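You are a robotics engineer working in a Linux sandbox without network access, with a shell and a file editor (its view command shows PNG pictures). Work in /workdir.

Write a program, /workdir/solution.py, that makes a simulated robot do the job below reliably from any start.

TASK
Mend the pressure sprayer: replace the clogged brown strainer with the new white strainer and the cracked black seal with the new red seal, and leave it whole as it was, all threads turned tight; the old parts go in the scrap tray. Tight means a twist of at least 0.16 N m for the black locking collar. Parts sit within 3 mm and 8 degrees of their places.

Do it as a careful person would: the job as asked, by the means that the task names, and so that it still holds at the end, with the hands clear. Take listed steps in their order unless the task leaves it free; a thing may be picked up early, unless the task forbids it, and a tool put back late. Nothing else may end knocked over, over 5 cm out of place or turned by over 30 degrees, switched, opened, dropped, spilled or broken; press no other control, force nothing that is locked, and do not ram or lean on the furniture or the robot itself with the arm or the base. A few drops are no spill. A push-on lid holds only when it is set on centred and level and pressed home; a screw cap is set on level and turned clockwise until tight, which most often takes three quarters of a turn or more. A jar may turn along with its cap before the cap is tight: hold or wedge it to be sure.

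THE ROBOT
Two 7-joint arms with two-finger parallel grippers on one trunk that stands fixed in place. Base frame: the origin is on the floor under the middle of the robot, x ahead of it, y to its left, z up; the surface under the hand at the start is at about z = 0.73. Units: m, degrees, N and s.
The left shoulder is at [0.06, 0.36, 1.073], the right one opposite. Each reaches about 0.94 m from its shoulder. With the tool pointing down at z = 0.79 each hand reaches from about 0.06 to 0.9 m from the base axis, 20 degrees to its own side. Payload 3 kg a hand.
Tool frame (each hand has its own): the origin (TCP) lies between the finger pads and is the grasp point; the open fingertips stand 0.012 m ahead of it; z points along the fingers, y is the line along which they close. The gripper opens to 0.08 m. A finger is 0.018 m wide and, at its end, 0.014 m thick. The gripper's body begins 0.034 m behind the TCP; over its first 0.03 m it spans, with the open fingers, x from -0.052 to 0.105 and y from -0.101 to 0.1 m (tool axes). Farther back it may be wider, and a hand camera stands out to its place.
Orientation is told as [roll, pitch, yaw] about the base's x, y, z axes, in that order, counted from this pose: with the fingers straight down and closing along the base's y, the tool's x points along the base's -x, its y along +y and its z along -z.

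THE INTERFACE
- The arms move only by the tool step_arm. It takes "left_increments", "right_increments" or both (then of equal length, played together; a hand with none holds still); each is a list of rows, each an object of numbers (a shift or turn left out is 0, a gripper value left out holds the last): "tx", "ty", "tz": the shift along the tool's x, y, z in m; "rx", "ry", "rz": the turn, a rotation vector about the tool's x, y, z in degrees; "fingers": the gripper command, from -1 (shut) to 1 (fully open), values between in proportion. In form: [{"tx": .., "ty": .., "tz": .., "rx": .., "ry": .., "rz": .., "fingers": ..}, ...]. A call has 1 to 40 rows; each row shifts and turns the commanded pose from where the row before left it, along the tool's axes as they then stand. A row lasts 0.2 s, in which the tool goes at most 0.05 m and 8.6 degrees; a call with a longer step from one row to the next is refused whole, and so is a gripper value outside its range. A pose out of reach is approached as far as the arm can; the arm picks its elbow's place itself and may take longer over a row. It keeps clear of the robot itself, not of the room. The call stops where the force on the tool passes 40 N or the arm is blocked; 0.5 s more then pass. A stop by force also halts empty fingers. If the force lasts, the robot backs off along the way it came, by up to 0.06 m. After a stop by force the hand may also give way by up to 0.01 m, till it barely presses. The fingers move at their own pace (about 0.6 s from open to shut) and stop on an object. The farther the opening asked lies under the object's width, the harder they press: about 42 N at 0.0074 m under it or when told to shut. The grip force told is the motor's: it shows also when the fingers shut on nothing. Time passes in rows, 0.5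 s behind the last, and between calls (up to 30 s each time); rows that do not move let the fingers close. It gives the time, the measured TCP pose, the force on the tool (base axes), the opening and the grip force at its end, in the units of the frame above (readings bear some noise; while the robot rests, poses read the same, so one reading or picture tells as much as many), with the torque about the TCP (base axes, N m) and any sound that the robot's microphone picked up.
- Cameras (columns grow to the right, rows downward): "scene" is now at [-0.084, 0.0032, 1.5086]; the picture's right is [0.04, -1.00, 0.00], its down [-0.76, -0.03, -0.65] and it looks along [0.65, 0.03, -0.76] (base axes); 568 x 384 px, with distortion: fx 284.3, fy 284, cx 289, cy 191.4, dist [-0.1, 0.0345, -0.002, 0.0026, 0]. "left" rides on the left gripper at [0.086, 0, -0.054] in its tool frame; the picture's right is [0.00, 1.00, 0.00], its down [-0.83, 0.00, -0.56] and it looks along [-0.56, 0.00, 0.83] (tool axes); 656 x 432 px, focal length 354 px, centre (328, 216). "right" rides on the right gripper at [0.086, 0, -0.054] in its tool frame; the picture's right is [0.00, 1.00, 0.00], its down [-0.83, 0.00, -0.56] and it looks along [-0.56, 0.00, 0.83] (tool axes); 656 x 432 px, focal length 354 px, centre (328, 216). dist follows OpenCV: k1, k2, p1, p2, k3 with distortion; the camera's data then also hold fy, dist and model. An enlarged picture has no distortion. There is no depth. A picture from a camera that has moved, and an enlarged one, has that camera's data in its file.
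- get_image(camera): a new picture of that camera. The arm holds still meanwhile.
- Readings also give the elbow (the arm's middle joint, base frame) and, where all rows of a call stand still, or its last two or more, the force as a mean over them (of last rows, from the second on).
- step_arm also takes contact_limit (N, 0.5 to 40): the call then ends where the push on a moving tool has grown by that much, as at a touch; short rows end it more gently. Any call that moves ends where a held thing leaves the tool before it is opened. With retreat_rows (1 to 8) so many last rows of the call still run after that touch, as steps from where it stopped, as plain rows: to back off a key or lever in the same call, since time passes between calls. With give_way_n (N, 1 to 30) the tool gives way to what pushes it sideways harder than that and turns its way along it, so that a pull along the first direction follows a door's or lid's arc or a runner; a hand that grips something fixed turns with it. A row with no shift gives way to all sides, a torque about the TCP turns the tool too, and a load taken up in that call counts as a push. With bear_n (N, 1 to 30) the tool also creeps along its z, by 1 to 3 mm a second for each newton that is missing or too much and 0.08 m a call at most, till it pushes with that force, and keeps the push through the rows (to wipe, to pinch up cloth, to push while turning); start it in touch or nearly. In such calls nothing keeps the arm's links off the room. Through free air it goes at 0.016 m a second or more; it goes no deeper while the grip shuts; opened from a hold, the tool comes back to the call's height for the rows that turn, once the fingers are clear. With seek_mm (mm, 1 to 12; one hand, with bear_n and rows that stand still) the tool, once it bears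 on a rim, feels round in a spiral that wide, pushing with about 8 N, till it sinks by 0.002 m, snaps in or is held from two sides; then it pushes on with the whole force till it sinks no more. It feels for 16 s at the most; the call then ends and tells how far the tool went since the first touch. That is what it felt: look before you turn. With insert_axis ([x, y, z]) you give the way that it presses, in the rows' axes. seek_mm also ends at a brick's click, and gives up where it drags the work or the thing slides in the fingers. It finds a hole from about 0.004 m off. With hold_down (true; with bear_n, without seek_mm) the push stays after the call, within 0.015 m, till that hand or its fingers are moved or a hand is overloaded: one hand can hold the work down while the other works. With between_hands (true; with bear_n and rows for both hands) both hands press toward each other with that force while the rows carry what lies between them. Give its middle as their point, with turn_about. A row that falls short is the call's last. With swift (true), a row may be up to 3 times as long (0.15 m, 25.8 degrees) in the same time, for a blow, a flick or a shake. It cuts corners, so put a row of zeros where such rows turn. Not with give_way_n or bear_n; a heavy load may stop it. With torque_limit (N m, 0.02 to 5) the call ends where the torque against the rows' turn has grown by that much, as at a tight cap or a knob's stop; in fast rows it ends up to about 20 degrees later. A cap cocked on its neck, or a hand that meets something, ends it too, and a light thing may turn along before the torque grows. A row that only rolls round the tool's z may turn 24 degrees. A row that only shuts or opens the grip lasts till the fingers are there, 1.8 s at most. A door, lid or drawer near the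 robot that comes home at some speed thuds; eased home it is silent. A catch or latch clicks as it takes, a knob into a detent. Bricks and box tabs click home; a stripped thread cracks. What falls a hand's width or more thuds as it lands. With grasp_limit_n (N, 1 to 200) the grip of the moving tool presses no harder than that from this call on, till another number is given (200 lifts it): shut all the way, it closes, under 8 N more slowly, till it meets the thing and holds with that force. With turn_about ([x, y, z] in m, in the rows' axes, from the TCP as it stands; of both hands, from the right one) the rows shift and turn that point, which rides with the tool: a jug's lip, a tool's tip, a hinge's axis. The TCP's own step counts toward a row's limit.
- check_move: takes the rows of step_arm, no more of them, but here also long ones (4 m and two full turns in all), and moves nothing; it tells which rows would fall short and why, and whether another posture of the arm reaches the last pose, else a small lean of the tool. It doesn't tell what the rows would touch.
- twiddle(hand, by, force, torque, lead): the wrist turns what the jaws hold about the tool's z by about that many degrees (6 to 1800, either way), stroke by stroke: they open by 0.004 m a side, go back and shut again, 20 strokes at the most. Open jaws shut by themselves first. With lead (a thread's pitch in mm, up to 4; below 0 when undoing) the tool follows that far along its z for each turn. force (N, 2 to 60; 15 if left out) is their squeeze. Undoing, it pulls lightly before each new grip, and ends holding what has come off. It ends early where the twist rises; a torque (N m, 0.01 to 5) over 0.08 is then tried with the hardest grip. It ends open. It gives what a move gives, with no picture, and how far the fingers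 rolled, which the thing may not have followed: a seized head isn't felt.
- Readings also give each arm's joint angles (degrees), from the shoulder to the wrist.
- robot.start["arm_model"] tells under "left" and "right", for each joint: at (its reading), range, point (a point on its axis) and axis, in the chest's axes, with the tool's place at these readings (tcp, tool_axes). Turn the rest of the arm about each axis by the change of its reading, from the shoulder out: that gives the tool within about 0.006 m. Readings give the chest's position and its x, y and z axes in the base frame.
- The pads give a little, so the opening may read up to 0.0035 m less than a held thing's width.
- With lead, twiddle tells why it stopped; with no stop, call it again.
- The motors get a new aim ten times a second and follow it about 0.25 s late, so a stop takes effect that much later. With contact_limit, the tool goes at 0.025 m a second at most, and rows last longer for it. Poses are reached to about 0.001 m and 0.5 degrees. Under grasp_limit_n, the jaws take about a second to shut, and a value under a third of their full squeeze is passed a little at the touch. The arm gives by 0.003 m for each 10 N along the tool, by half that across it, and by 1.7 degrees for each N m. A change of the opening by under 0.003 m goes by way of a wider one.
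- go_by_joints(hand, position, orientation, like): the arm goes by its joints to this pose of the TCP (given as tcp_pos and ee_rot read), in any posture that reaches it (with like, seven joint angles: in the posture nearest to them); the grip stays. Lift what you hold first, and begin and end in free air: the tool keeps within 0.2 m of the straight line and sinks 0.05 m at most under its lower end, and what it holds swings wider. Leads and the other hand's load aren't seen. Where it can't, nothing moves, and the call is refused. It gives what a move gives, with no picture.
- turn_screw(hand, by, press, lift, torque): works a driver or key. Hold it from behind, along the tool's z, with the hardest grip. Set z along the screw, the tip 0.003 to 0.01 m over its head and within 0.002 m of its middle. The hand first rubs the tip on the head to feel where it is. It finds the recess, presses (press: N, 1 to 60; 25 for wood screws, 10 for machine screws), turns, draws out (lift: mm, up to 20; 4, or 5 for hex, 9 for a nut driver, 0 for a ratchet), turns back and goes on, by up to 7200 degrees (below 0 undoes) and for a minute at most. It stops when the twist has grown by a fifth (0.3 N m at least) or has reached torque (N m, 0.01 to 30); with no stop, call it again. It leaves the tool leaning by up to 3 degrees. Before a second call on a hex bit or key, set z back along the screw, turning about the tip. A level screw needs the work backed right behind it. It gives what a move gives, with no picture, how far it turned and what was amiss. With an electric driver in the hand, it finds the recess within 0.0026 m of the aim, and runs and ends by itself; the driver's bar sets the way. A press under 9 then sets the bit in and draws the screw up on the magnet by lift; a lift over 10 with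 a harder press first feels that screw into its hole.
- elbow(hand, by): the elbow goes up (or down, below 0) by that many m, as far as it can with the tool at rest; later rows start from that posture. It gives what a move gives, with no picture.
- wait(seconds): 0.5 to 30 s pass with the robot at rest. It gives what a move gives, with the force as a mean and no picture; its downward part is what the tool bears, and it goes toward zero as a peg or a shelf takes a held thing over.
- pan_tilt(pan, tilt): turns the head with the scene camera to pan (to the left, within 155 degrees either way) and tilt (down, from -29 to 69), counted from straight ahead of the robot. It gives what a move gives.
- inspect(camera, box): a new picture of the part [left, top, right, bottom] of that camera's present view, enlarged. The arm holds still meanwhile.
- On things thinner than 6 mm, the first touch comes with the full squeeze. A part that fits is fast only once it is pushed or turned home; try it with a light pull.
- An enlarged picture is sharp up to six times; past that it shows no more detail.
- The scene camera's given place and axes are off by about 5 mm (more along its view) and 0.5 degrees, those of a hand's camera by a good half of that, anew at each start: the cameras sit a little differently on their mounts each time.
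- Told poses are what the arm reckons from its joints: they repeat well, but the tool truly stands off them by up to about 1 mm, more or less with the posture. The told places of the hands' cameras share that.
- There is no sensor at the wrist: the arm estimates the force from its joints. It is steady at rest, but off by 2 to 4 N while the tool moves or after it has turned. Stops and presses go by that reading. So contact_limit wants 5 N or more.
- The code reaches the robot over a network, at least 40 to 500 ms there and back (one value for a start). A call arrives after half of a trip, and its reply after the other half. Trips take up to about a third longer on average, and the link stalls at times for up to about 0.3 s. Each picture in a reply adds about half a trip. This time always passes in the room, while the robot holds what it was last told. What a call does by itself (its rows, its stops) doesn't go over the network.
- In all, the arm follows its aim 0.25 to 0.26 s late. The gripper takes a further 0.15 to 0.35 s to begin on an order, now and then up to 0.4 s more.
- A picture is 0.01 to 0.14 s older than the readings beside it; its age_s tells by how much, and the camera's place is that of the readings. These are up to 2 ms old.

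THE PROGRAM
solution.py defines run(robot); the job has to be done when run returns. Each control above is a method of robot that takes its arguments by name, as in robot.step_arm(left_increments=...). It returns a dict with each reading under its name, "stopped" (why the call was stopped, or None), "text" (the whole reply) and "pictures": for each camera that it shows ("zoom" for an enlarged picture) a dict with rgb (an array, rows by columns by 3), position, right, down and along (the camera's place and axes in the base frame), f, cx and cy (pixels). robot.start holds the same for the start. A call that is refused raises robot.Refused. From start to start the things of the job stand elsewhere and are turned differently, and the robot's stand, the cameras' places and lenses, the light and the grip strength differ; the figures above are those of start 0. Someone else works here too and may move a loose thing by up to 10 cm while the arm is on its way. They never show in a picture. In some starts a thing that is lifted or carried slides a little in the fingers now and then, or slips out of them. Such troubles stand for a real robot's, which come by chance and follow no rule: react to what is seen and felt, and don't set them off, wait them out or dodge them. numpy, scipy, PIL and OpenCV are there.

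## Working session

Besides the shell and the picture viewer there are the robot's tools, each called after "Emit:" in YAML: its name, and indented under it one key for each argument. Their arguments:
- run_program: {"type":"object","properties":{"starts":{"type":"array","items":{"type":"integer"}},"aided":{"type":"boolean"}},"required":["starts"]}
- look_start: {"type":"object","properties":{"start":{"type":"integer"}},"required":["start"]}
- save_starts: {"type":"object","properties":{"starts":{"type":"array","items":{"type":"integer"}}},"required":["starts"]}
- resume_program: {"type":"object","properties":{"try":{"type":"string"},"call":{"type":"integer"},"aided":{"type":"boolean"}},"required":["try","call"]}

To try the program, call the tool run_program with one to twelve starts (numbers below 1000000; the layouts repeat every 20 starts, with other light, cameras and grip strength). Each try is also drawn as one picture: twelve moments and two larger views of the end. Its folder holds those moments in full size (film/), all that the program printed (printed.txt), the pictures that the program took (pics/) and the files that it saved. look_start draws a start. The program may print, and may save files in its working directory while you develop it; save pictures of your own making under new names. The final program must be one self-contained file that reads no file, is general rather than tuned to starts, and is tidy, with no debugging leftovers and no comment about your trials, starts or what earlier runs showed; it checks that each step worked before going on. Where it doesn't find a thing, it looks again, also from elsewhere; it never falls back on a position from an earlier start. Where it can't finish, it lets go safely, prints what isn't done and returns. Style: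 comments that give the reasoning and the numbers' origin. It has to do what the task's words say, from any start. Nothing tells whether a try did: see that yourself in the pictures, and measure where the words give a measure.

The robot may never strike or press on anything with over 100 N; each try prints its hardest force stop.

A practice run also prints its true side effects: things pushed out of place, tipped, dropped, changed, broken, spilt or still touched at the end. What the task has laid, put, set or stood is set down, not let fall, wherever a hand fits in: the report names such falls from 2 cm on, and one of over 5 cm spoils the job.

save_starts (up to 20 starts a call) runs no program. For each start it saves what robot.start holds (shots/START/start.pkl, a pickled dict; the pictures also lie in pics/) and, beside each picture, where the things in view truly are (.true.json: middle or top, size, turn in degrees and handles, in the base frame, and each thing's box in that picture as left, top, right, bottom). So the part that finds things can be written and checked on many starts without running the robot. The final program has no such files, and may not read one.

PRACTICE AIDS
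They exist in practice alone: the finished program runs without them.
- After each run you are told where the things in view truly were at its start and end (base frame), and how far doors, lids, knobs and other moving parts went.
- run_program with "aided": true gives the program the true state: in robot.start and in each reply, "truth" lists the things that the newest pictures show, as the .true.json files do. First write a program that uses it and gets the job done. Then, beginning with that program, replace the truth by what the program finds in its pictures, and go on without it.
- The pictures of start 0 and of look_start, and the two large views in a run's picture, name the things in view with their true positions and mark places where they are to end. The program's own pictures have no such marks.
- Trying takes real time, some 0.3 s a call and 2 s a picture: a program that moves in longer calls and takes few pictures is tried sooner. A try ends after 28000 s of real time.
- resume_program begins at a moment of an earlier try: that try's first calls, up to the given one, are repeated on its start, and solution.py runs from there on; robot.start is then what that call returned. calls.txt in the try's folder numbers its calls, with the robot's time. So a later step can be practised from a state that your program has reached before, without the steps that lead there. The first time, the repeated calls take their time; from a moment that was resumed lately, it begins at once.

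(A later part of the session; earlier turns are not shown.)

```bash
cd /workdir && wc -l src/*.py && cat mk && ls runs | tail -5
```

```text
   188 src/a_head.py
   122 src/b_shapes.py
   248 src/c_vision.py
   374 src/d_hands.py
   205 src/e_bench.py
   877 src/f_job.py
  2014 total
#!/bin/bash
# ./mk [extra dev files]: dev build with logging;  ./mk final: clean build
cd /workdir; ./build.sh
if [ "$1" = final ]; then cp dev/core.py solution.py; else cat dev/core.py dev/aid.py "$@" > solution.py; fi
cd /tmp && python3 -c "import solution" && wc -l /workdir/solution.py
025_start97
025_start98
025_start99
026_start7
027_start7
```

```bash
cd /workdir && cat src/a_head.py src/b_shapes.py
```

```text
"""Mend the pressure sprayer: new strainer, new seal, old parts into the scrap tray.

The leaflet gives the stack on the tank's neck, from below: strainer, seal, pump, collar.
All four are turned parts, so one method finds them all: the edges of a solid of revolution
are fitted to the pictures. The fits have under a millimetre of play, so each hand's camera
is first calibrated on the sprayer, and each part is measured again as it sits in the fingers.

Units: m, degrees, N; tables of shapes are in mm.
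"""
import functools
import itertools

import cv2
import numpy as np
from scipy import ndimage
from scipy.optimize import least_squares
from scipy.spatial.transform import Rotation

MM = 0.001
X, Y, UP = np.eye(3)


# ---------------------------------------------------------------------------- geometry

def unit(v):
    v = np.asarray(v, float)
    return v / np.maximum(np.linalg.norm(v, axis=-1, keepdims=True), 1e-12)


def spin(axis, degrees):
    """The matrix of a turn about an axis."""
    return Rotation.from_rotvec(unit(axis) * degrees, degrees=True).as_matrix()


def rotvec(matrix):
    """The rotation vector of a matrix, in degrees."""
    return Rotation.from_matrix(matrix).as_rotvec(degrees=True)


def angle(a, b):
    return float(np.degrees(np.arccos(np.clip(unit(a) @ unit(b), -1, 1))))


def across(axis):
    """Two unit vectors square to the axis and to each other."""
    first = unit(np.cross(axis, X if abs(axis[0]) < 0.7 else Y))
    return first, np.cross(axis, first)


def swing(a, b):
    """The smallest turn that takes direction a to direction b."""
    normal = np.cross(a, b)
    return spin(normal if np.linalg.norm(normal) > 1e-9 else across(a)[0], angle(a, b))


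def at_height(point, z):
    return np.array([point[0], point[1], z])


def apart(a, b):
    """The distance of two points as seen from above."""
    return float(np.hypot(a[0] - b[0], a[1] - b[1]))


class Pose:
    """Where a thing is: the middle of its foot and its axes (columns; z is its own 'up')."""

    def __init__(self, foot, axes=None):
        self.foot = np.array(foot, float)
        self.axes = np.eye(3) if axes is None else axes

    @property
    def up(self):
        return self.axes[:, 2]

    def at(self, height):
        return self.foot + self.up * height

    def to_world(self, points):
        return points @ self.axes.T + self.foot

    def to_local(self, points):
        return (points - self.foot) @ self.axes

    def shifted(self, by):
        return Pose(self.foot + by, self.axes)

    def turned(self, turn, about):
        return Pose(about + turn @ (self.foot - about), turn @ self.axes)

    def inverse(self):
        return Pose(-self.foot @ self.axes, self.axes.T)

    def __matmul__(self, inner):
        return Pose(self.to_world(inner.foot), self.axes @ inner.axes)


class Turned:
    """A solid of revolution, given by its outline as (radius, height) in mm.

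    The outline runs outward along the underside, up the outside and inward over the top.
    The corners listed in `faint` show no dependable line and are left out of the edges.
    """

    def __init__(self, outline, faint=()):
        self.outline = np.array(outline, float) * MM
        self.radius, self.height = self.outline.max(axis=0)
        self.middle = UP * (self.height + self.outline[:, 1].min()) / 2
        self.steps = np.roll(self.outline, -1, axis=0) - self.outline
        turn = np.linspace(0, 2 * np.pi, 48, endpoint=False)
        out = np.c_[np.cos(turn), np.sin(turn), 0 * turn]
        rings = [r * out + z * UP for k, (r, z) in enumerate(self.outline) if r > 0 and k not in faint]
        self.rings = np.vstack(rings), np.tile(np.cross(UP, out), (len(rings), 1))

    def hides(self, points, eye):
        """Which points the solid hides from the eye: each ray is cut with each cone and disc."""
        ray = unit(eye - points)
        a = (ray[:, :2] ** 2).sum(1)[:, None]
        b = (ray[:, :2] * points[:, :2]).sum(1)[:, None]
        c = (points[:, :2] ** 2).sum(1)[:, None]
        z, rise = points[:, 2:], ray[:, 2:]
        (r0, z0), (dr, dz) = self.outline.T, self.steps.T
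        flat = np.abs(dz) < 1e-9
        own = 0.7 * MM                      # a cut nearer than this is the point's own surface
        with np.errstate(all="ignore"):
            t = (z0 - z) / rise
            share = (np.sqrt(a * t * t + 2 * b * t + c) - r0) / dr
            hit = flat & (t > own) & (share >= 0) & (share <= 1)
            start, slope = r0 + dr / dz * (z - z0), dr / dz * rise
            qa, qb, qc = a - slope ** 2, b - start * slope, c - start ** 2
            for sign in (-1, 1):
                t = (-qb + sign * np.sqrt(qb * qb - qa * qc)) / qa
                share = (z + t * rise - z0) / dz
                hit |= ~flat & (t > own) & (share >= 0) & (share <= 1)
        return hit.any(axis=1)

    def edges(self, eye):
        """Points and directions of the corner lines and silhouettes that the eye sees."""
        points, directions = [self.rings[0]], [self.rings[1]]
        far, bearing = np.hypot(eye[0], eye[1]) + 1e-9, np.arctan2(eye[1], eye[0])
        for (r, z), (dr, dz) in zip(self.outline, self.steps):
            if dz < 3 * MM:
                continue
            grazing = (r + dr / dz * (eye[2] - z)) / far
            if abs(grazing) < 1:
                count = int(np.ceil(dz / (3 * MM)))
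                share = (np.arange(count)[:, None] + 0.5) / count
                for turn in bearing + np.arccos(grazing) * np.array([-1, 1]):
                    out = np.array([np.cos(turn), np.sin(turn), 0])
                    points.append((r + dr * share) * out + (z + dz * share) * UP)
                    directions.append(np.tile(unit(dr * out + dz * UP), (count, 1)))
        points, directions = np.vstack(points), np.vstack(directions)
        seen = ~self.hides(points, eye)
        return points[seen], directions[seen]

    def skin(self, low=-1.0, high=1.0, spacing=5 * MM):
        """Points spread over the surface between two heights."""
        points = []
        for corner, step in zip(self.outline, self.steps):
            count = round(np.linalg.norm(step) / spacing + 0.2)
            for r, z in corner + step * (np.arange(count)[:, None] + 0.5) / max(count, 1):
                if r > 0 and low <= z <= high:
                    turn = np.linspace(0, 2 * np.pi, max(4, int(2 * np.pi * r / spacing)), endpoint=False)
                    points.append(np.c_[r * np.cos(turn), r * np.sin(turn), z + 0 * turn])
        return np.vstack(points)

    def lowest(self, pose):
        """The height of the solid's lowest point."""
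        r, z = self.outline.T
        return pose.foot[2] + (z * pose.up[2] - r * np.hypot(*pose.up[:2])).min()


class Frame:
    """A thing known by straight edges, given as pairs of end points in mm."""

    def __init__(self, lines, spacing):
        points, directions = [], []
        for a, b in np.array(lines, float) * MM:
            count = int(np.linalg.norm(b - a) / spacing) + 1
            points.append(a + (b - a) * (np.arange(count)[:, None] + 0.5) / count)
            directions.append(np.tile(unit(b - a), (count, 1)))
        self.lines = np.vstack(points), np.vstack(directions)
        self.middle = self.lines[0].mean(axis=0)

    def edges(self, _eye):
        return self.lines


# ---------------------------------------------------------------------------- the things
# Shapes as measured on enlarged pictures, with the 46 mm of the flanges for a scale.

NECK = Turned([(0, -20), (23, -20), (23, 0), (20.5, 0), (19.5, -1.5), (19.5, -19), (0, -19)], faint=(1, 5))
TANK = Turned([(0, -176), (44, -176), (44, -30), (23, -20), (23, 0), (19.5, 0), (19.5, -170), (0, -170)])
STRAINER = Turned([(0, 0), (16.7, 0), (18.5, 1.6), (18.5, 75), (23, 75), (23, 85), (17.5, 85), (16.5, 84),
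                   (16.5, 2), (0, 2)], faint=(3, 8))
SEAL = Turned([(14, 0), (16, 0), (16, 4), (23, 4), (23, 12), (15, 12), (14, 11)], faint=(2,))
PUMP_TOP = [(13.6, 99), (5, 99), (5, 106), (14, 106), (15.5, 107.4), (15.5, 123), (12.6, 126), (0, 126)]
PUMP = Turned([(0, 0), (11.5, 0), (13.5, 2), (13.5, 78), (23, 78), (23, 81), (13.6, 81)] + PUMP_TOP,
              faint=(3, 6, 8, 9, 10))
COLLAR = Turned([(24.5, 0), (28.4, 0), (28.4, 37.2), (16.6, 37.2), (16.6, 32), (24.5, 32)], faint=(4, 5))
# The tight collar with the pump that stands out of it.
HEAD = Turned([(0, 0), (28.4, 0), (28.4, 37.2), (16.6, 37.2), (16.6, 32), (13.6, 32)]
              + [(r, z - 49.1) for r, z in PUMP_TOP], faint=(4, 5, 7, 8, 9))
HEAD_SEAT = -10.9 * MM          # its foot against the neck's rim
PITCH = 4 * MM                  # of the collar's thread
THREAD = 10 * MM                # its length: two and a half turns

# The repair board, counted from the point of its top under the tank's axis.
NECK_HEIGHT = 176 * MM
BOARD_THICKNESS = 8 * MM
BOARD_CORNERS = np.array([(-160, -310, 0), (140, -310, 0), (140, 310, 0), (-160, 310, 0)])
BOARD = Frame(list(zip(BOARD_CORNERS, np.roll(BOARD_CORNERS, 1, axis=0))), 10 * MM)
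STAND = Turned([(0, 0), (18, 0), (18, 45), (15, 45), (15, 1), (0, 1)], faint=(4,))      # the tube for the pump
STAND_PLACE = np.array([75, 175, 0]) * MM
# Boxes (low and high corner): the tank, a low ring and the tank's corner stops; then its handle and wand.
FIXTURES = np.array([[(-46, -46, 0), (46, 46, 140)], [(53, -197, 0), (97, -153, 16)]]
                    + [[(x, y, 0), (x + 24, y + 24, 22)] for x in (-54, 30) for y in (-54, 30)]) * MM
OVERHANGS = np.array([[(-10, -93, 42), (10, -46, 146)], [(-8, 46, 108), (8, 108, 156)]]) * MM
# A ring that fell on those would end where no hand fits, so rings are carried round the tank's back, by these places.
DETOUR = np.array([(105, 0, 0), (55, 125, 0)]) * MM
# A fallen part may come to lie on the handle, the wand or the neck.
PERCHES = np.array([(0, -60, 140), (0, 60, 140), (0, 0, 186)]) * MM
WALL = -0.69                    # the room's wall, to the right of the table
TALLEST = 0.26                  # over the board: the leaflet's top; nothing on the table is higher

# The leaflet, an A3 card that leans back by 27 degrees, from the middle of its lower edge.
LEAFLET_CORNERS = np.array([(0, -210, 0), (0, 210, 0), (135, 210, 265), (135, -210, 265)])
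LEAFLET = Frame(list(zip(LEAFLET_CORNERS, np.roll(LEAFLET_CORNERS, 1, axis=0))), 10 * MM)
LEAFLET_EDGES = np.linspace(LEAFLET_CORNERS[[0, 3]], LEAFLET_CORNERS[[1, 2]], 120, axis=1)      # lower and upper
LEAFLET_FACE = np.linspace(*LEAFLET_EDGES, 60).reshape(-1, 3) * MM

# The scrap tray, from the middle of its underside: the straight parts of its rim, its floor and walls.
TRAY = Frame([[(-72, s * y, 30), (72, s * y, 30)] for s in (-1, 1) for y in (57, 60)]
             + [[(s * x, -47, 30), (s * x, 47, 30)] for s in (-1, 1) for x in (82, 85)], 4 * MM)
TRAY_BOXES = np.array([[(-85, -60, 0), (85, 60, 4)], [(-85, -60, 0), (85, -55, 30)], [(-85, 55, 0), (85, 60, 30)],
                       [(-85, -60, 0), (-80, 60, 30)], [(80, -60, 0), (85, 60, 30)]]) * MM

# Colours as ranges of log(red / green), log(green / blue) and log(brightness), each less the
# board's own value in the same camera; that takes out the light and the camera's cast.
COLOURS = {"board": ((-0.05, 0.05), (-0.08, 0.1), (-1.6, 0.4)),
           "table": ((0.18, 0.36), (0.0, 0.24), (-2.5, -0.5)),
           "red": ((0.55, 3), (-0.2, 0.6), (-2.5, 1)),
           "yellow": ((0.05, 0.45), (0.55, 4), (-2.5, 1)),
           "brown": ((0.3, 0.6), (0.27, 0.7), (-2.5, 0.4)),
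           "black": ((0.03, 0.2), (-0.15, 0.2), (-3, 0.4)),
           "white": ((0.04, 0.2), (-0.12, 0.12), (-0.6, 1.5))}


class Part:
    """A loose part of the sprayer. Lengths are given in mm, heights from the part's foot.

    `tinted`: the height from which up it shows its colour. `tilts`: at which it may lie or lean.
    `seat`: its foot's height over the neck's rim when it is in place.
    `rim`: the radius at which it is held from the top; the fingertips then reach down to `deep`,
    or to `shallow` where it sits on a part as wide as itself.
    """

    def __init__(self, name, colour, shape, tinted, tilts, seat, rim, deep, shallow):
        self.name, self.colour, self.shape = name, colour, shape
        self.seat, self.rim, self.deep, self.shallow = seat * MM, rim * MM, deep * MM, shallow * MM
        # Its straight stretches that are long enough to be held, as (low, high, radius).
        self.bands = [(z, z + dz, r) for (r, z), (_, dz) in zip(shape.outline, shape.steps) if dz > 7.5 * MM]
        self.skin, self.tint = shape.skin(), shape.skin(low=tinted * MM)
        self.attitudes = [np.eye(3), spin(X, 180)]
        self.attitudes += [spin(UP, a) @ spin(X, tilt) for tilt in tilts for a in range(0, 360, 10 * len(tilts))]
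        self.rests = [axes[:, 2] for axes in self.attitudes if not 0.2 < abs(axes[2, 2]) < 0.99]
        self.see_through = colour == "white"        # the floor shows through the clean strainer's mesh
        self.pose = None                    # where it was last seen at rest
        self.lost_at = None                 # where it slipped out of the fingers
        self.taken = False                  # whether a hand has had it
        self.brought = False                # whether a hand has set out to fit it


def strainer(name, colour):
    return Part(name, colour, STRAINER, 75, [86.5], -75, 23, 72, 77)


def seal(name, colour):
    return Part(name, colour, SEAL, 0, [45, 90, 135], 6, 23, 2, 6)


def pump():
    return Part("pump", "yellow", PUMP, 107, [83], -60, 15.5, 102, 102)


def collar():
    return Part("collar", "black", COLLAR, 0, [35, 90], -10.9, 28.4, 23.5, 23.5)


def box_points(boxes, spacing):
    """Points spread over the faces of boxes."""
    points = []
    for low, high in boxes:
        lines = [np.linspace(a, b, int((b - a) / spacing) + 2) for a, b in zip(low, high)]
        grid = np.stack(np.meshgrid(*lines), axis=-1).reshape(-1, 3)
        points.append(grid[((grid == low) | (grid == high)).any(axis=1)])
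    return np.vstack(points)


def lowest_corner(boxes, axes):
    """The height of the lowest corner of boxes that are given in the axes."""
    return np.minimum(boxes[:, 0] * axes[2], boxes[:, 1] * axes[2]).sum(axis=1).min()


def box_distance(boxes, points):
    """The least distance between boxes and points."""
    outside = np.maximum(np.maximum(boxes[:, None, 0] - points, points - boxes[:, None, 1]), 0)
    return np.linalg.norm(outside, axis=2).min()
```

```bash
cd /workdir && cat src/c_vision.py src/e_bench.py
```

```text
# ---------------------------------------------------------------------------- pictures

USUAL_GREEN = (100, 107, 83)    # the board's colour in warm room light; it serves until the board is found

# Levels for the share of a shape's edges that a picture shows. Shade and glare take some from a true find.
CHANCE = 0.25                   # other things' edges supply about so many
FOUND = 0.4                     # enough where the thing is expected
SURE = 0.6                      # enough where it may be anywhere


def sample(image, pixels):
    """An image's values at (column, row) places of any shape, interpolated."""
    flat = pixels.reshape(-1, 2).astype(np.float32)
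    count = len(flat)
    flat = np.pad(flat, ((0, -count % 1000 + 1000), (0, 0))).reshape(-1, 1000, 2)  # remap limits a side's length
    values = cv2.remap(image, flat, None, cv2.INTER_LINEAR, borderMode=cv2.BORDER_REPLICATE)
    return values.reshape(-1, *image.shape[2:])[:count].reshape(pixels.shape[:-1] + image.shape[2:])


def camera_of(picture):
    axes = np.column_stack([picture[k] for k in ("right", "down", "along")])
    return Pose(picture["position"], Rotation.from_matrix(axes).as_matrix())


class View:
    """A picture without distortion, with its camera (axes: right, down, along).

    `blinds` are boxes (pose, low corner, high corner) that block the sight, such as the fingers.
    `green` is the board's colour in this camera.
    """

    def __init__(self, picture, camera=None, blinds=(), green=USUAL_GREEN):
        self.rgb = picture["rgb"]
        self.green = np.array(green, float)
        self.camera = camera or camera_of(picture)
        self.f = picture["f"]
        self.centre = np.array([picture["cx"], picture["cy"]]) - 0.5    # told from the pixels' corners
        self.blinds = list(blinds)
        # In logarithms an edge is as strong in the shade as in the light; the offset tames the grain.
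        self.smooth = cv2.GaussianBlur(self.rgb.astype(np.float32), (0, 0), 0.8)
        self.log = np.log(self.smooth + 14)
        self.grains, self.masks = {}, {}

    def project(self, points):
        local = self.camera.to_local(points)
        return self.centre + self.f * local[..., :2] / np.maximum(local[..., 2:], 1e-3)

    def slopes(self, points):
        """How each point's pixel moves with the point (n x 2 x 3)."""
        local, axes = self.camera.to_local(points), self.camera.axes.T
        depth = local[:, 2, None, None]
        return self.f / depth * (axes[:2] - local[:, :2, None] / depth * axes[2])

    def scale(self, point):
        """Pixels per metre at a point."""
        return self.f / max(self.camera.to_local(point)[2], 0.02)

    def on_plane(self, pixels, z):
        rays = np.c_[(np.atleast_2d(pixels) - self.centre) / self.f, np.ones(len(np.atleast_2d(pixels)))]
        rays = rays @ self.camera.axes.T
        return self.camera.foot + rays * (z - self.camera.foot[2]) / np.minimum(rays[:, 2:], -1e-3)

    def sees(self, points, others=()):
        """Which points lie in the picture and are hidden by no blind and none of the other solids."""
        pixels, (rows, columns) = self.project(points), self.rgb.shape[:2]
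        seen = np.all((pixels > 2) & (pixels < [columns - 3, rows - 3]), axis=1)
        for pose, low, high in self.blinds:
            eye = pose.to_local(self.camera.foot)
            way = pose.to_local(points) - eye + 1e-12
            near, far = (low - eye) / way, (high - eye) / way
            enter, leave = np.minimum(near, far).max(axis=1), np.maximum(near, far).min(axis=1)
            seen &= ~((enter < leave) & (enter < 1) & (leave > 0))
        for shape, pose in others:
            seen &= ~shape.hides(pose.to_local(points), pose.to_local(self.camera.foot))
        return seen

    def outline(self, shape, pose, others=()):
        """A shape's visible edges: points, pixels and the edges' normals in the picture."""
        points, directions = shape.edges(pose.to_local(self.camera.foot))
        points, directions = pose.to_world(points), directions @ pose.axes.T
        seen = self.sees(points, others)
        points, directions = points[seen], directions[seen]
        along = unit(np.einsum("nij,nj->ni", self.slopes(points), directions))
        return points, self.project(points), along[:, ::-1] * [1, -1]

    def mask(self, colour):
        """1 where the picture has one of the COLOURS, else 0."""
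        if colour not in self.masks:
            image = np.log((cv2.GaussianBlur(self.smooth, (0, 0), 1) + 4) / (self.green + 4))
            values = np.dstack([image[..., 0] - image[..., 1], image[..., 1] - image[..., 2], image.mean(axis=2)])
            low, high = np.transpose(COLOURS[colour])
            self.masks[colour] = np.float32(((values > low) & (values < high)).all(axis=2))
        return self.masks[colour]

    def bare(self):
        """1 where the picture shows bare board or table; the seam between them and specks are closed."""
        mask = np.maximum(self.mask("board"), self.mask("table"))
        mask = cv2.morphologyEx(cv2.medianBlur(mask, 3), cv2.MORPH_OPEN, np.ones((5, 5)))
        return cv2.morphologyEx(mask, cv2.MORPH_CLOSE, np.ones((5, 5)))

    def tinted(self, part, pose, others=()):
        """The points of a part's coloured surface that are in sight."""
        points = pose.to_world(part.tint[~part.shape.hides(part.tint, pose.to_local(self.camera.foot))])
        return points[self.sees(points, others)]

    def shifted(self, points, shifts):
        """The points' pixels under each of many small shifts (shifts x points x 2)."""
        return self.project(points) + (shifts @ self.slopes(points).reshape(-1, 3).T).reshape(len(shifts), -1, 2)

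    def grain(self, blur):
        """The edges' directions as (cos, sin) of twice their angle, near 1 in length at any clear edge."""
        blur = 2 ** (round(2 * np.log2(max(blur, 0.7))) / 2)
        if blur not in self.grains:
            image = cv2.GaussianBlur(self.log, (0, 0), 0.6 * blur)
            gx, gy = (cv2.Sobel(image, cv2.CV_32F, i, 1 - i) / 8 for i in (1, 0))
            xx, yy, xy = (gx * gx).mean(2), (gy * gy).mean(2), (gx * gy).mean(2)
            floor = (0.03 / np.hypot(0.6 * blur, 1)) ** 2      # a step of some 8 % counts half
            self.grains[blur] = np.float32(np.dstack([xx - yy, 2 * xy]) / (xx + yy + floor)[..., None])
        return self.grains[blur]

    def nearest_edges(self, pixels, normals, reach):
        """How far along each normal the picture's edge lies (pixels), and how clear it is (0..1)."""
        reach = max(reach, 1.5)
        steps = np.arange(-np.ceil(2 * reach) - 3, np.ceil(2 * reach) + 4) / 2
        line = pixels[:, None] + steps[:, None] * normals[:, None]
        beside = normals[:, None, ::-1] * [1, -1]
        strips = np.array([sample(self.smooth, line + k * beside) for k in (-2, 0, 2)])
        strips /= strips.mean(axis=(0, 2), keepdims=True) + 14      # logarithms would draw edges to their dark side
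        profile = strips.mean(axis=0)
        slope = np.sqrt(((profile[:, 2:] - profile[:, :-2]) ** 2).mean(axis=2))
        askew = np.sqrt(((strips[2] - strips[0])[:, 2:-2] ** 2).mean(axis=2)) / 4
        before, peak, after, steps = slope[:, :-2], slope[:, 1:-1], slope[:, 2:], steps[2:-2]
        clear = peak ** 2 / (peak ** 2 + 0.02 ** 2 + (2 * askew) ** 2)
        clear *= (peak >= before) & (peak > after)
        best = np.argmax(clear * peak ** 0.3 * np.exp(-(steps / reach) ** 2), axis=1)
        before, peak, after, clear = (a[np.arange(len(a)), best] for a in (before, peak, after, clear))
        fine = 0.25 * (after - before) / np.maximum(2 * peak - before - after, 1e-9)
        return steps[best] + np.clip(fine, -0.5, 0.5), clear


def match(views, shape, pose, shifts, blur, others=()):
    """For each shift of a pose, how well the shape's edges run with the pictures' (0: chance, 1: all)."""
    total, count = np.zeros(len(shifts)), 20            # few edges in sight prove little
    for view in views:
        points, pixels, normals = view.outline(shape, pose, others)
        if len(points):
            # One point in each 4 mm of the picture, or a rim seen edge-on would count many times over.
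            scale = view.scale(points[0])
            _, spread = np.unique(np.round(pixels / (4 * MM * scale)) @ [1, 1e4], return_index=True)
            points, (nx, ny) = points[spread], normals[spread].T
            grain = sample(view.grain(blur * scale), view.shifted(points, shifts))
            total += grain.reshape(len(shifts), -1) @ np.c_[nx * nx - ny * ny, 2 * nx * ny].ravel()
            count += len(points)
    return total / count


def lattice(reach, step):
    """Shifts that fill a box of the given half sizes."""
    lines = [np.arange(-int(r / step), int(r / step) + 1) * step for r in reach]
    return np.stack(np.meshgrid(*lines, indexing="ij"), axis=-1).reshape(-1, 3)


def best_first(found):
    """Items that begin with a score, the highest first."""
    return sorted(found, key=lambda item: -item[0])


def best_match(views, shape, poses, shifts, blur, others=()):
    """The best of all the poses with all the shifts, as (score, pose)."""
    found = []
    for pose in poses:
        scores = match(views, shape, pose, shifts, blur, others)
        found.append((scores.max(), pose.shifted(shifts[scores.argmax()])))
    return best_first(found)[0]


class Fit:
    """A shape's pose refined on the edges of one or more pictures.

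    `shift` (m) and `turn` (degrees) tell how far the pose may be off along and about each of the
    `axes`; they hold it where the pictures leave it open. `share` is the part of the expected edges
    that was found, and `weight` the inverse covariance of the place.
    """

    def __init__(self, views, shape, pose, shift, turn, others=(), reach=2 * MM, axes=np.eye(3), grade=0.2 * MM):
        spread = np.r_[np.broadcast_to(shift, 3), np.radians(np.broadcast_to(turn, 3))]
        both = np.kron(np.eye(2), axes)
        prior = both @ np.diag(1 / np.maximum(spread, 1e-6) ** 2) @ both.T
        moved = np.zeros(6)
        for width in np.r_[np.geomspace(reach, 2.5 * grade, 6), [2.5 * grade] * 2]:
            middle = pose.to_world(shape.middle)
            normal, pull, found, self.count = prior.copy(), -prior @ moved, 0.0, 0
            for view in views:
                points, pixels, normals = view.outline(shape, pose, others)
                if not len(points):
                    continue
                scale = view.scale(middle)
                misses, clear = view.nearest_edges(pixels, normals, width * scale)
                rows = np.einsum("ni,nij->nj", normals, view.slopes(points))
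                rows = np.c_[rows, np.cross(points - middle, rows)]
                noise = np.hypot(0.3, grade * scale)
                # Neighbouring edge points err together, so each counts as a quarter of a reading.
                weights = clear / (1 + (misses / max(0.5 * width * scale, 0.7)) ** 2) ** 2 / (4 * noise ** 2)
                normal += rows.T @ (rows * weights[:, None])
                pull += rows.T @ (weights * misses)
                found += np.sum((clear > 0.4) & (np.abs(misses) < 2 * noise))
                self.count += len(points)
            step = np.linalg.solve(normal, pull)
            moved += step
            pose = pose.turned(Rotation.from_rotvec(step[3:]).as_matrix(), middle).shifted(step[:3])
        self.pose, self.share = pose, found / max(self.count, 40)
        self.score = match(views, shape, pose, np.zeros((1, 3)), 3 * grade, others)[0]
        self.weight = np.linalg.inv(np.linalg.inv(normal)[:3, :3])


def tint_share(views, part, pose, others=()):
    """The share of a part's coloured surface that shows its colour; a half if none of it is in sight."""
    shown = [sample(view.mask(part.colour), view.project(view.tinted(part, pose, others))) for view in views]
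    return np.concatenate(shown + [[0, 1]]).mean()


def leanings(pose, about, degrees):
    """A pose, and the same leant to eight sides by each of the angles."""
    first, second = across(pose.up)
    sides = [np.cos(a) * first + np.sin(a) * second for a in np.arange(8) * np.pi / 4]
    return [pose] + [pose.turned(spin(side, lean), about) for lean in degrees for side in sides]


def recognise(views, part, guess, reach, leans, others=(), either_end=False, wary=False):
    """A part's pose near a guess, or None where too little of its edges or of its colour shows.

    In clutter some edges match by chance, so a `wary` look wants either of the two beyond doubt.
    """
    shape, found = part.shape, []
    middle = guess.to_world(shape.middle)
    for flip in (0, 180) if either_end else (0,):
        poses = leanings(guess.turned(spin(guess.axes[:, 0], flip), middle), middle, leans)
        _, pose = best_match(views, shape, poses, lattice(reach, 2 * MM), 1.2 * MM, others)
        poses = leanings(pose, pose.to_world(shape.middle), [4])
        _, pose = best_match(views, shape, poses, lattice([2 * MM] * 3, MM), 0.6 * MM, others)
        fit = Fit(views, shape, pose, 3 * MM, 5, others)
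        found.append((fit.score, fit))
    score, fit = best_first(found)[0]
    tint = tint_share(views, part, fit.pose, others)
    shown = score > 0.35 and fit.share > 0.45 and tint > 0.4 and (not wary or score > 0.5 or tint > 0.8)
    return fit.pose if shown else None


# ---------------------------------------------------------------------------- the work place

class Bench:
    """What is known of the work place: the board with the tank, the tray and the parts."""

    def __init__(self, board, parts):
        self.board, self.parts = board, parts
        self.tray = self.leaflet = None     # the leaflet's pose is kept in the board's axes

    @property
    def neck(self):
        """The middle of the neck's rim."""
        return Pose(self.board.at(NECK_HEIGHT))

    @property
    def stand(self):
        return Pose(self.board.to_world(STAND_PLACE))

    def seat(self, part):
        return self.neck.shifted(UP * part.seat)

    def stack(self):
        """The parts on the tank, from below."""
        return [p for p in self.parts if p.pose and apart(p.pose.foot, self.neck.foot) < 15 * MM]

    def on_board(self, points, margin=0.0):
        local, (low, high) = self.board.to_local(points)[..., :2], BOARD_CORNERS[::2, :2] * MM
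        return np.all((local > low + margin) & (local < high - margin), axis=-1)

    def in_tray(self, points):
        if not self.tray:
            return np.zeros(points.shape[:-1], bool)
        return np.all(np.abs(self.tray.to_local(points)[..., :2]) < TRAY_BOXES[0, 1, :2], axis=-1)

    def floor(self, points):
        """The height of the table, the board or the tray's floor under points."""
        return (self.board.foot[2] - BOARD_THICKNESS * ~self.on_board(points)
                + TRAY_BOXES[0, 1, 2] * self.in_tray(points))

    def roofed(self, points):
        """Whether any of the points would meet the handle or the wand on its way straight up."""
        return box_distance(OVERHANGS * [(1, 1, 0), (1, 1, 1)], self.board.to_local(points)) < 5 * MM

    def detour(self, start, end):
        """The places by which a way to or from the neck keeps off the handle and the wand."""
        if apart(start, self.neck.foot) > apart(end, self.neck.foot):
            return self.detour(end, start)[::-1]
        x, y, _ = self.board.to_local(end)
        if apart(start, self.neck.foot) > 0.03 or abs(y) < 0.05:
            return []
        return list(self.board.to_world(DETOUR[:2 if x < DETOUR[1, 0] else 1] * [1, np.sign(y), 1]))

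    def solids(self, without=None):
        """The things that may hide a part."""
        parts = [(p.shape, p.pose) for p in self.parts if p.pose and p is not without]
        return [(TANK, self.neck), (STAND, self.stand)] + parts

    def green_in(self, view):
        """The board's colour in a view: that of the greener places where the board should be."""
        points = self.board.to_world(lattice((0.13, 0.3, 0), 0.01))
        points = points[view.sees(points, self.solids())]
        if len(points) < 300:
            return view.green
        colours = sample(view.smooth, view.project(points))
        greenness = colours[:, 1] / (colours[:, 0] + 1)
        return np.median(colours[greenness > np.percentile(greenness, 60)], axis=0)

    def see_tray(self, view):
        """Look for the tray near where it was, or all over the board: a rim with no bare floor inside it."""
        tile, bare, found = 0.08, view.bare(), []
        shifts = lattice((tile / 2, tile / 2, 0), 3 * MM)
        inside = lattice((0.081, 0.051, 0), 0.01) + TRAY.middle
        if self.tray:
            guesses = [self.tray.turned(spin(UP, a), self.tray.foot) for a in (-5, 0, 5)]
        else:
            places = self.board.to_world(lattice((0.17, 0.33, 0), tile))
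            guesses = [Pose(place, spin(UP, a)) for place in places[view.sees(places)] for a in range(0, 180, 5)]
        for guess in guesses:
            scores = match([view], TRAY, guess, shifts, 2.5 * MM)
            scores -= sample(bare, view.shifted(guess.to_world(inside), shifts)).mean(axis=1)
            found.append((scores.max(), guess.shifted(shifts[scores.argmax()])))
        self.tray = None
        poses = [pose.turned(spin(UP, a), pose.foot) for score, pose in best_first(found)[:3] if score > 0
                 for a in range(-3, 4)]
        if poses:
            _, pose = best_match([view], TRAY, poses, lattice((4 * MM, 4 * MM, 0), MM), MM)
            fit = Fit([view], TRAY, pose, (5 * MM, 5 * MM, 0.5 * MM), (0, 0, 5), self.solids(), grade=0.6 * MM)
            if fit.share * fit.count > 0.55 * len(TRAY.lines[0]):       # over half of the whole rim
                self.tray = fit.pose
        return self.tray is not None

    def see_leaflet(self, view):
        """Find about where the leaflet stands behind the board."""
        tile = 0.08
        places = self.board.to_world(lattice((0.1, 0.25, 0), tile) + [0.25, 0, -BOARD_THICKNESS])
        guesses = [Pose(place, spin(UP, a)) for place in places for a in range(-36, 37, 2)]
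        _, pose = best_match([view], LEAFLET, guesses, lattice((tile / 2, tile / 2, 0), 5 * MM), 5 * MM, self.solids())
        self.leaflet = self.board.inverse() @ pose

    def leaflet_face(self, views):
        """Points all over the leaflet, just where the views show it; none if they don't."""
        guess = self.board @ self.leaflet
        guesses = [guess.turned(spin(UP, a), guess.foot) for a in range(-6, 7)]
        _, pose = best_match(views, LEAFLET, guesses, lattice((0.03, 0.03, 0), 3 * MM), 3 * MM, self.solids())
        fit = Fit(views, LEAFLET, pose, (5 * MM, 5 * MM, 0.5 * MM), (0, 0, 2), self.solids(), reach=4 * MM, grade=MM)
        return fit.pose.to_world(LEAFLET_FACE) if fit.share > SURE else np.empty((0, 3))

    def spot(self, view, part, attitudes):
        """Where a view may show a part at rest, as (score, pose).

        Tile by tile, each attitude is tried at the places where the part's colour shows. Bare floor
        around a find raises its score, which sets real parts apart from those printed on the leaflet.
        """
        shape, tile, found = part.shape, 0.06, []
        mask, bare = view.mask(part.colour), view.bare()
        shifts = lattice((tile / 2, tile / 2, 0), 3 * MM)
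        around = np.array([spin(UP, a) @ X for a in range(0, 360, 15)]) * (shape.height / 2 + shape.radius)
        poses = [Pose(-axes @ shape.middle, axes) for axes in attitudes]
        poses = [pose.shifted(-UP * shape.lowest(pose)) for pose in poses]
        tints = np.array([pose.to_world(part.tint[::len(part.tint) // 12]) for pose in poses])
        centres = self.board.foot + lattice((0.37, 0.61, 0), tile)
        centres[:, 2] = self.floor(centres)
        centres = np.vstack([centres, self.board.to_world(PERCHES)])
        for centre in centres[view.sees(centres)]:
            shown = sample(mask, view.shifted(centre + tints.reshape(-1, 3), shifts))
            fitting = shown.reshape(len(shifts), *tints.shape[:2]).mean(axis=2).T > 0.5
            tried = [best_match([view], shape, [pose.shifted(centre)], shifts[fits], 2 * MM)
                     for pose, fits in zip(poses, fitting) if fits.any()]
            for score, pose in best_first(tried)[:2]:
                if score > 0.2:
                    pose = Fit([view], shape, pose, 3 * MM, 5, reach=4 * MM).pose
                    score = match([view], shape, pose, np.zeros((1, 3)), MM)[0]
                    score *= min(1.0, tint_share([view], part, pose) / 0.6)
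                    score *= 0.6 + 0.4 * sample(bare, view.project(pose.at(shape.height / 2) + around)).mean()
                    found.append((score, pose))
        return best_first(found)

    def see_loose(self, views, part):
        """Note where several views agree that a loose part is, with more than half of its edges."""
        others = self.solids(part)
        guesses = (pose for attitudes in (part.attitudes[:2], part.attitudes[2:]) for view in views[:3]
                   for _, pose in self.spot(view, part, attitudes)[:2])
        for guess in itertools.chain([part.pose] if part.pose else [], guesses):
            _, guess = best_match(views, part.shape, [guess], lattice([6 * MM] * 3, 2 * MM), 1.5 * MM, others)
            fit = Fit(views, part.shape, guess, 3 * MM, 5, others, reach=3 * MM, grade=0.5 * MM)
            if min(fit.score, fit.share) > 0.55:
                part.pose = fit.pose
                return


class Room:
    """The free room around a point.

    A ray that ends on bare board or table has met nothing, and above it all is taken to be free.
    What no ray has cleared counts as filled, so solid things need not be known to be avoided.
    """

    CELL = 5 * MM
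    REACH = 0.3                 # a leaning hand with its wrist

    def __init__(self, bench, views, centre, without=None):
        cells = centre + lattice((self.REACH + MM, self.REACH + MM, 0), self.CELL)
        size = (round(np.sqrt(len(cells))),) * 2
        cells[:, 2] = bench.board.foot[2]
        self.corner = cells[0]
        # Short of the board the table ends, so no ray can clear that side; only the robot is there.
        tops = np.where(bench.board.to_local(cells)[:, 0] < BOARD_CORNERS[0, 0] * MM, 0, TALLEST)
        for view in views:
            bare = view.bare()
            for level in np.arange(0, TALLEST, 2 * self.CELL):
                unknown = np.flatnonzero(tops > level)
                points = cells[unknown] + UP * level
                tops[unknown[view.sees(points) & (sample(bare, view.project(points)) > 0.5)]] = level
        # Known things enter with their true heights; the slivers left around them are no things.
        known = [bench.board.to_world(box_points(FIXTURES, 4 * MM)), bench.leaflet_face(views)]
        known += [bench.tray.to_world(box_points(TRAY_BOXES, 4 * MM))] if bench.tray else []
        known += [pose.to_world(shape.skin(spacing=3 * MM)) for shape, pose in bench.solids(without)]
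        heights = self.relief(np.vstack(known), size)
        overhangs = bench.board.to_world(box_points(OVERHANGS, 4 * MM))
        known += [overhangs] + [pose.to_world(shape.skin(spacing=3 * MM)) for shape, pose in bench.solids()]
        covered = ndimage.binary_dilation(ndimage.binary_fill_holes(self.relief(np.vstack(known), size) > -1))
        tops = ndimage.grey_opening(np.where(covered, 0, tops.reshape(size)), 2)
        self.tops = np.maximum(tops, heights)
        filled = np.arange(0, TALLEST + 0.1, self.CELL) < self.tops[..., None] + self.CELL / 2
        filled &= self.tops[..., None] > self.CELL      # the floor itself is minded by its exact height
        index = np.round((overhangs - self.corner) / self.CELL).astype(int)
        filled[tuple(index[np.all((index >= 0) & (index < filled.shape), axis=1)].T)] = True
        filled = ndimage.binary_fill_holes(filled)
        outside, inside = (ndimage.distance_transform_edt(mask) - 0.5 * mask for mask in (~filled, filled))
        self.distance = (outside - inside) * self.CELL

    def relief(self, points, size):
        """The highest of the points in each cell, or -1."""
        index = np.round((points - self.corner)[:, :2] / self.CELL).astype(int)
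        inside = np.all((index >= 0) & (index < size), axis=1)
        heights = np.full(size, -1.0)
        np.maximum.at(heights, tuple(index[inside].T), points[inside, 2] - self.corner[2])
        return heights

    def clearance(self, points):
        """The least distance from the points to anything that stands on the floor."""
        cells = (points - self.corner).T / self.CELL
        return ndimage.map_coordinates(self.distance, cells, order=1, mode="nearest").min()
```

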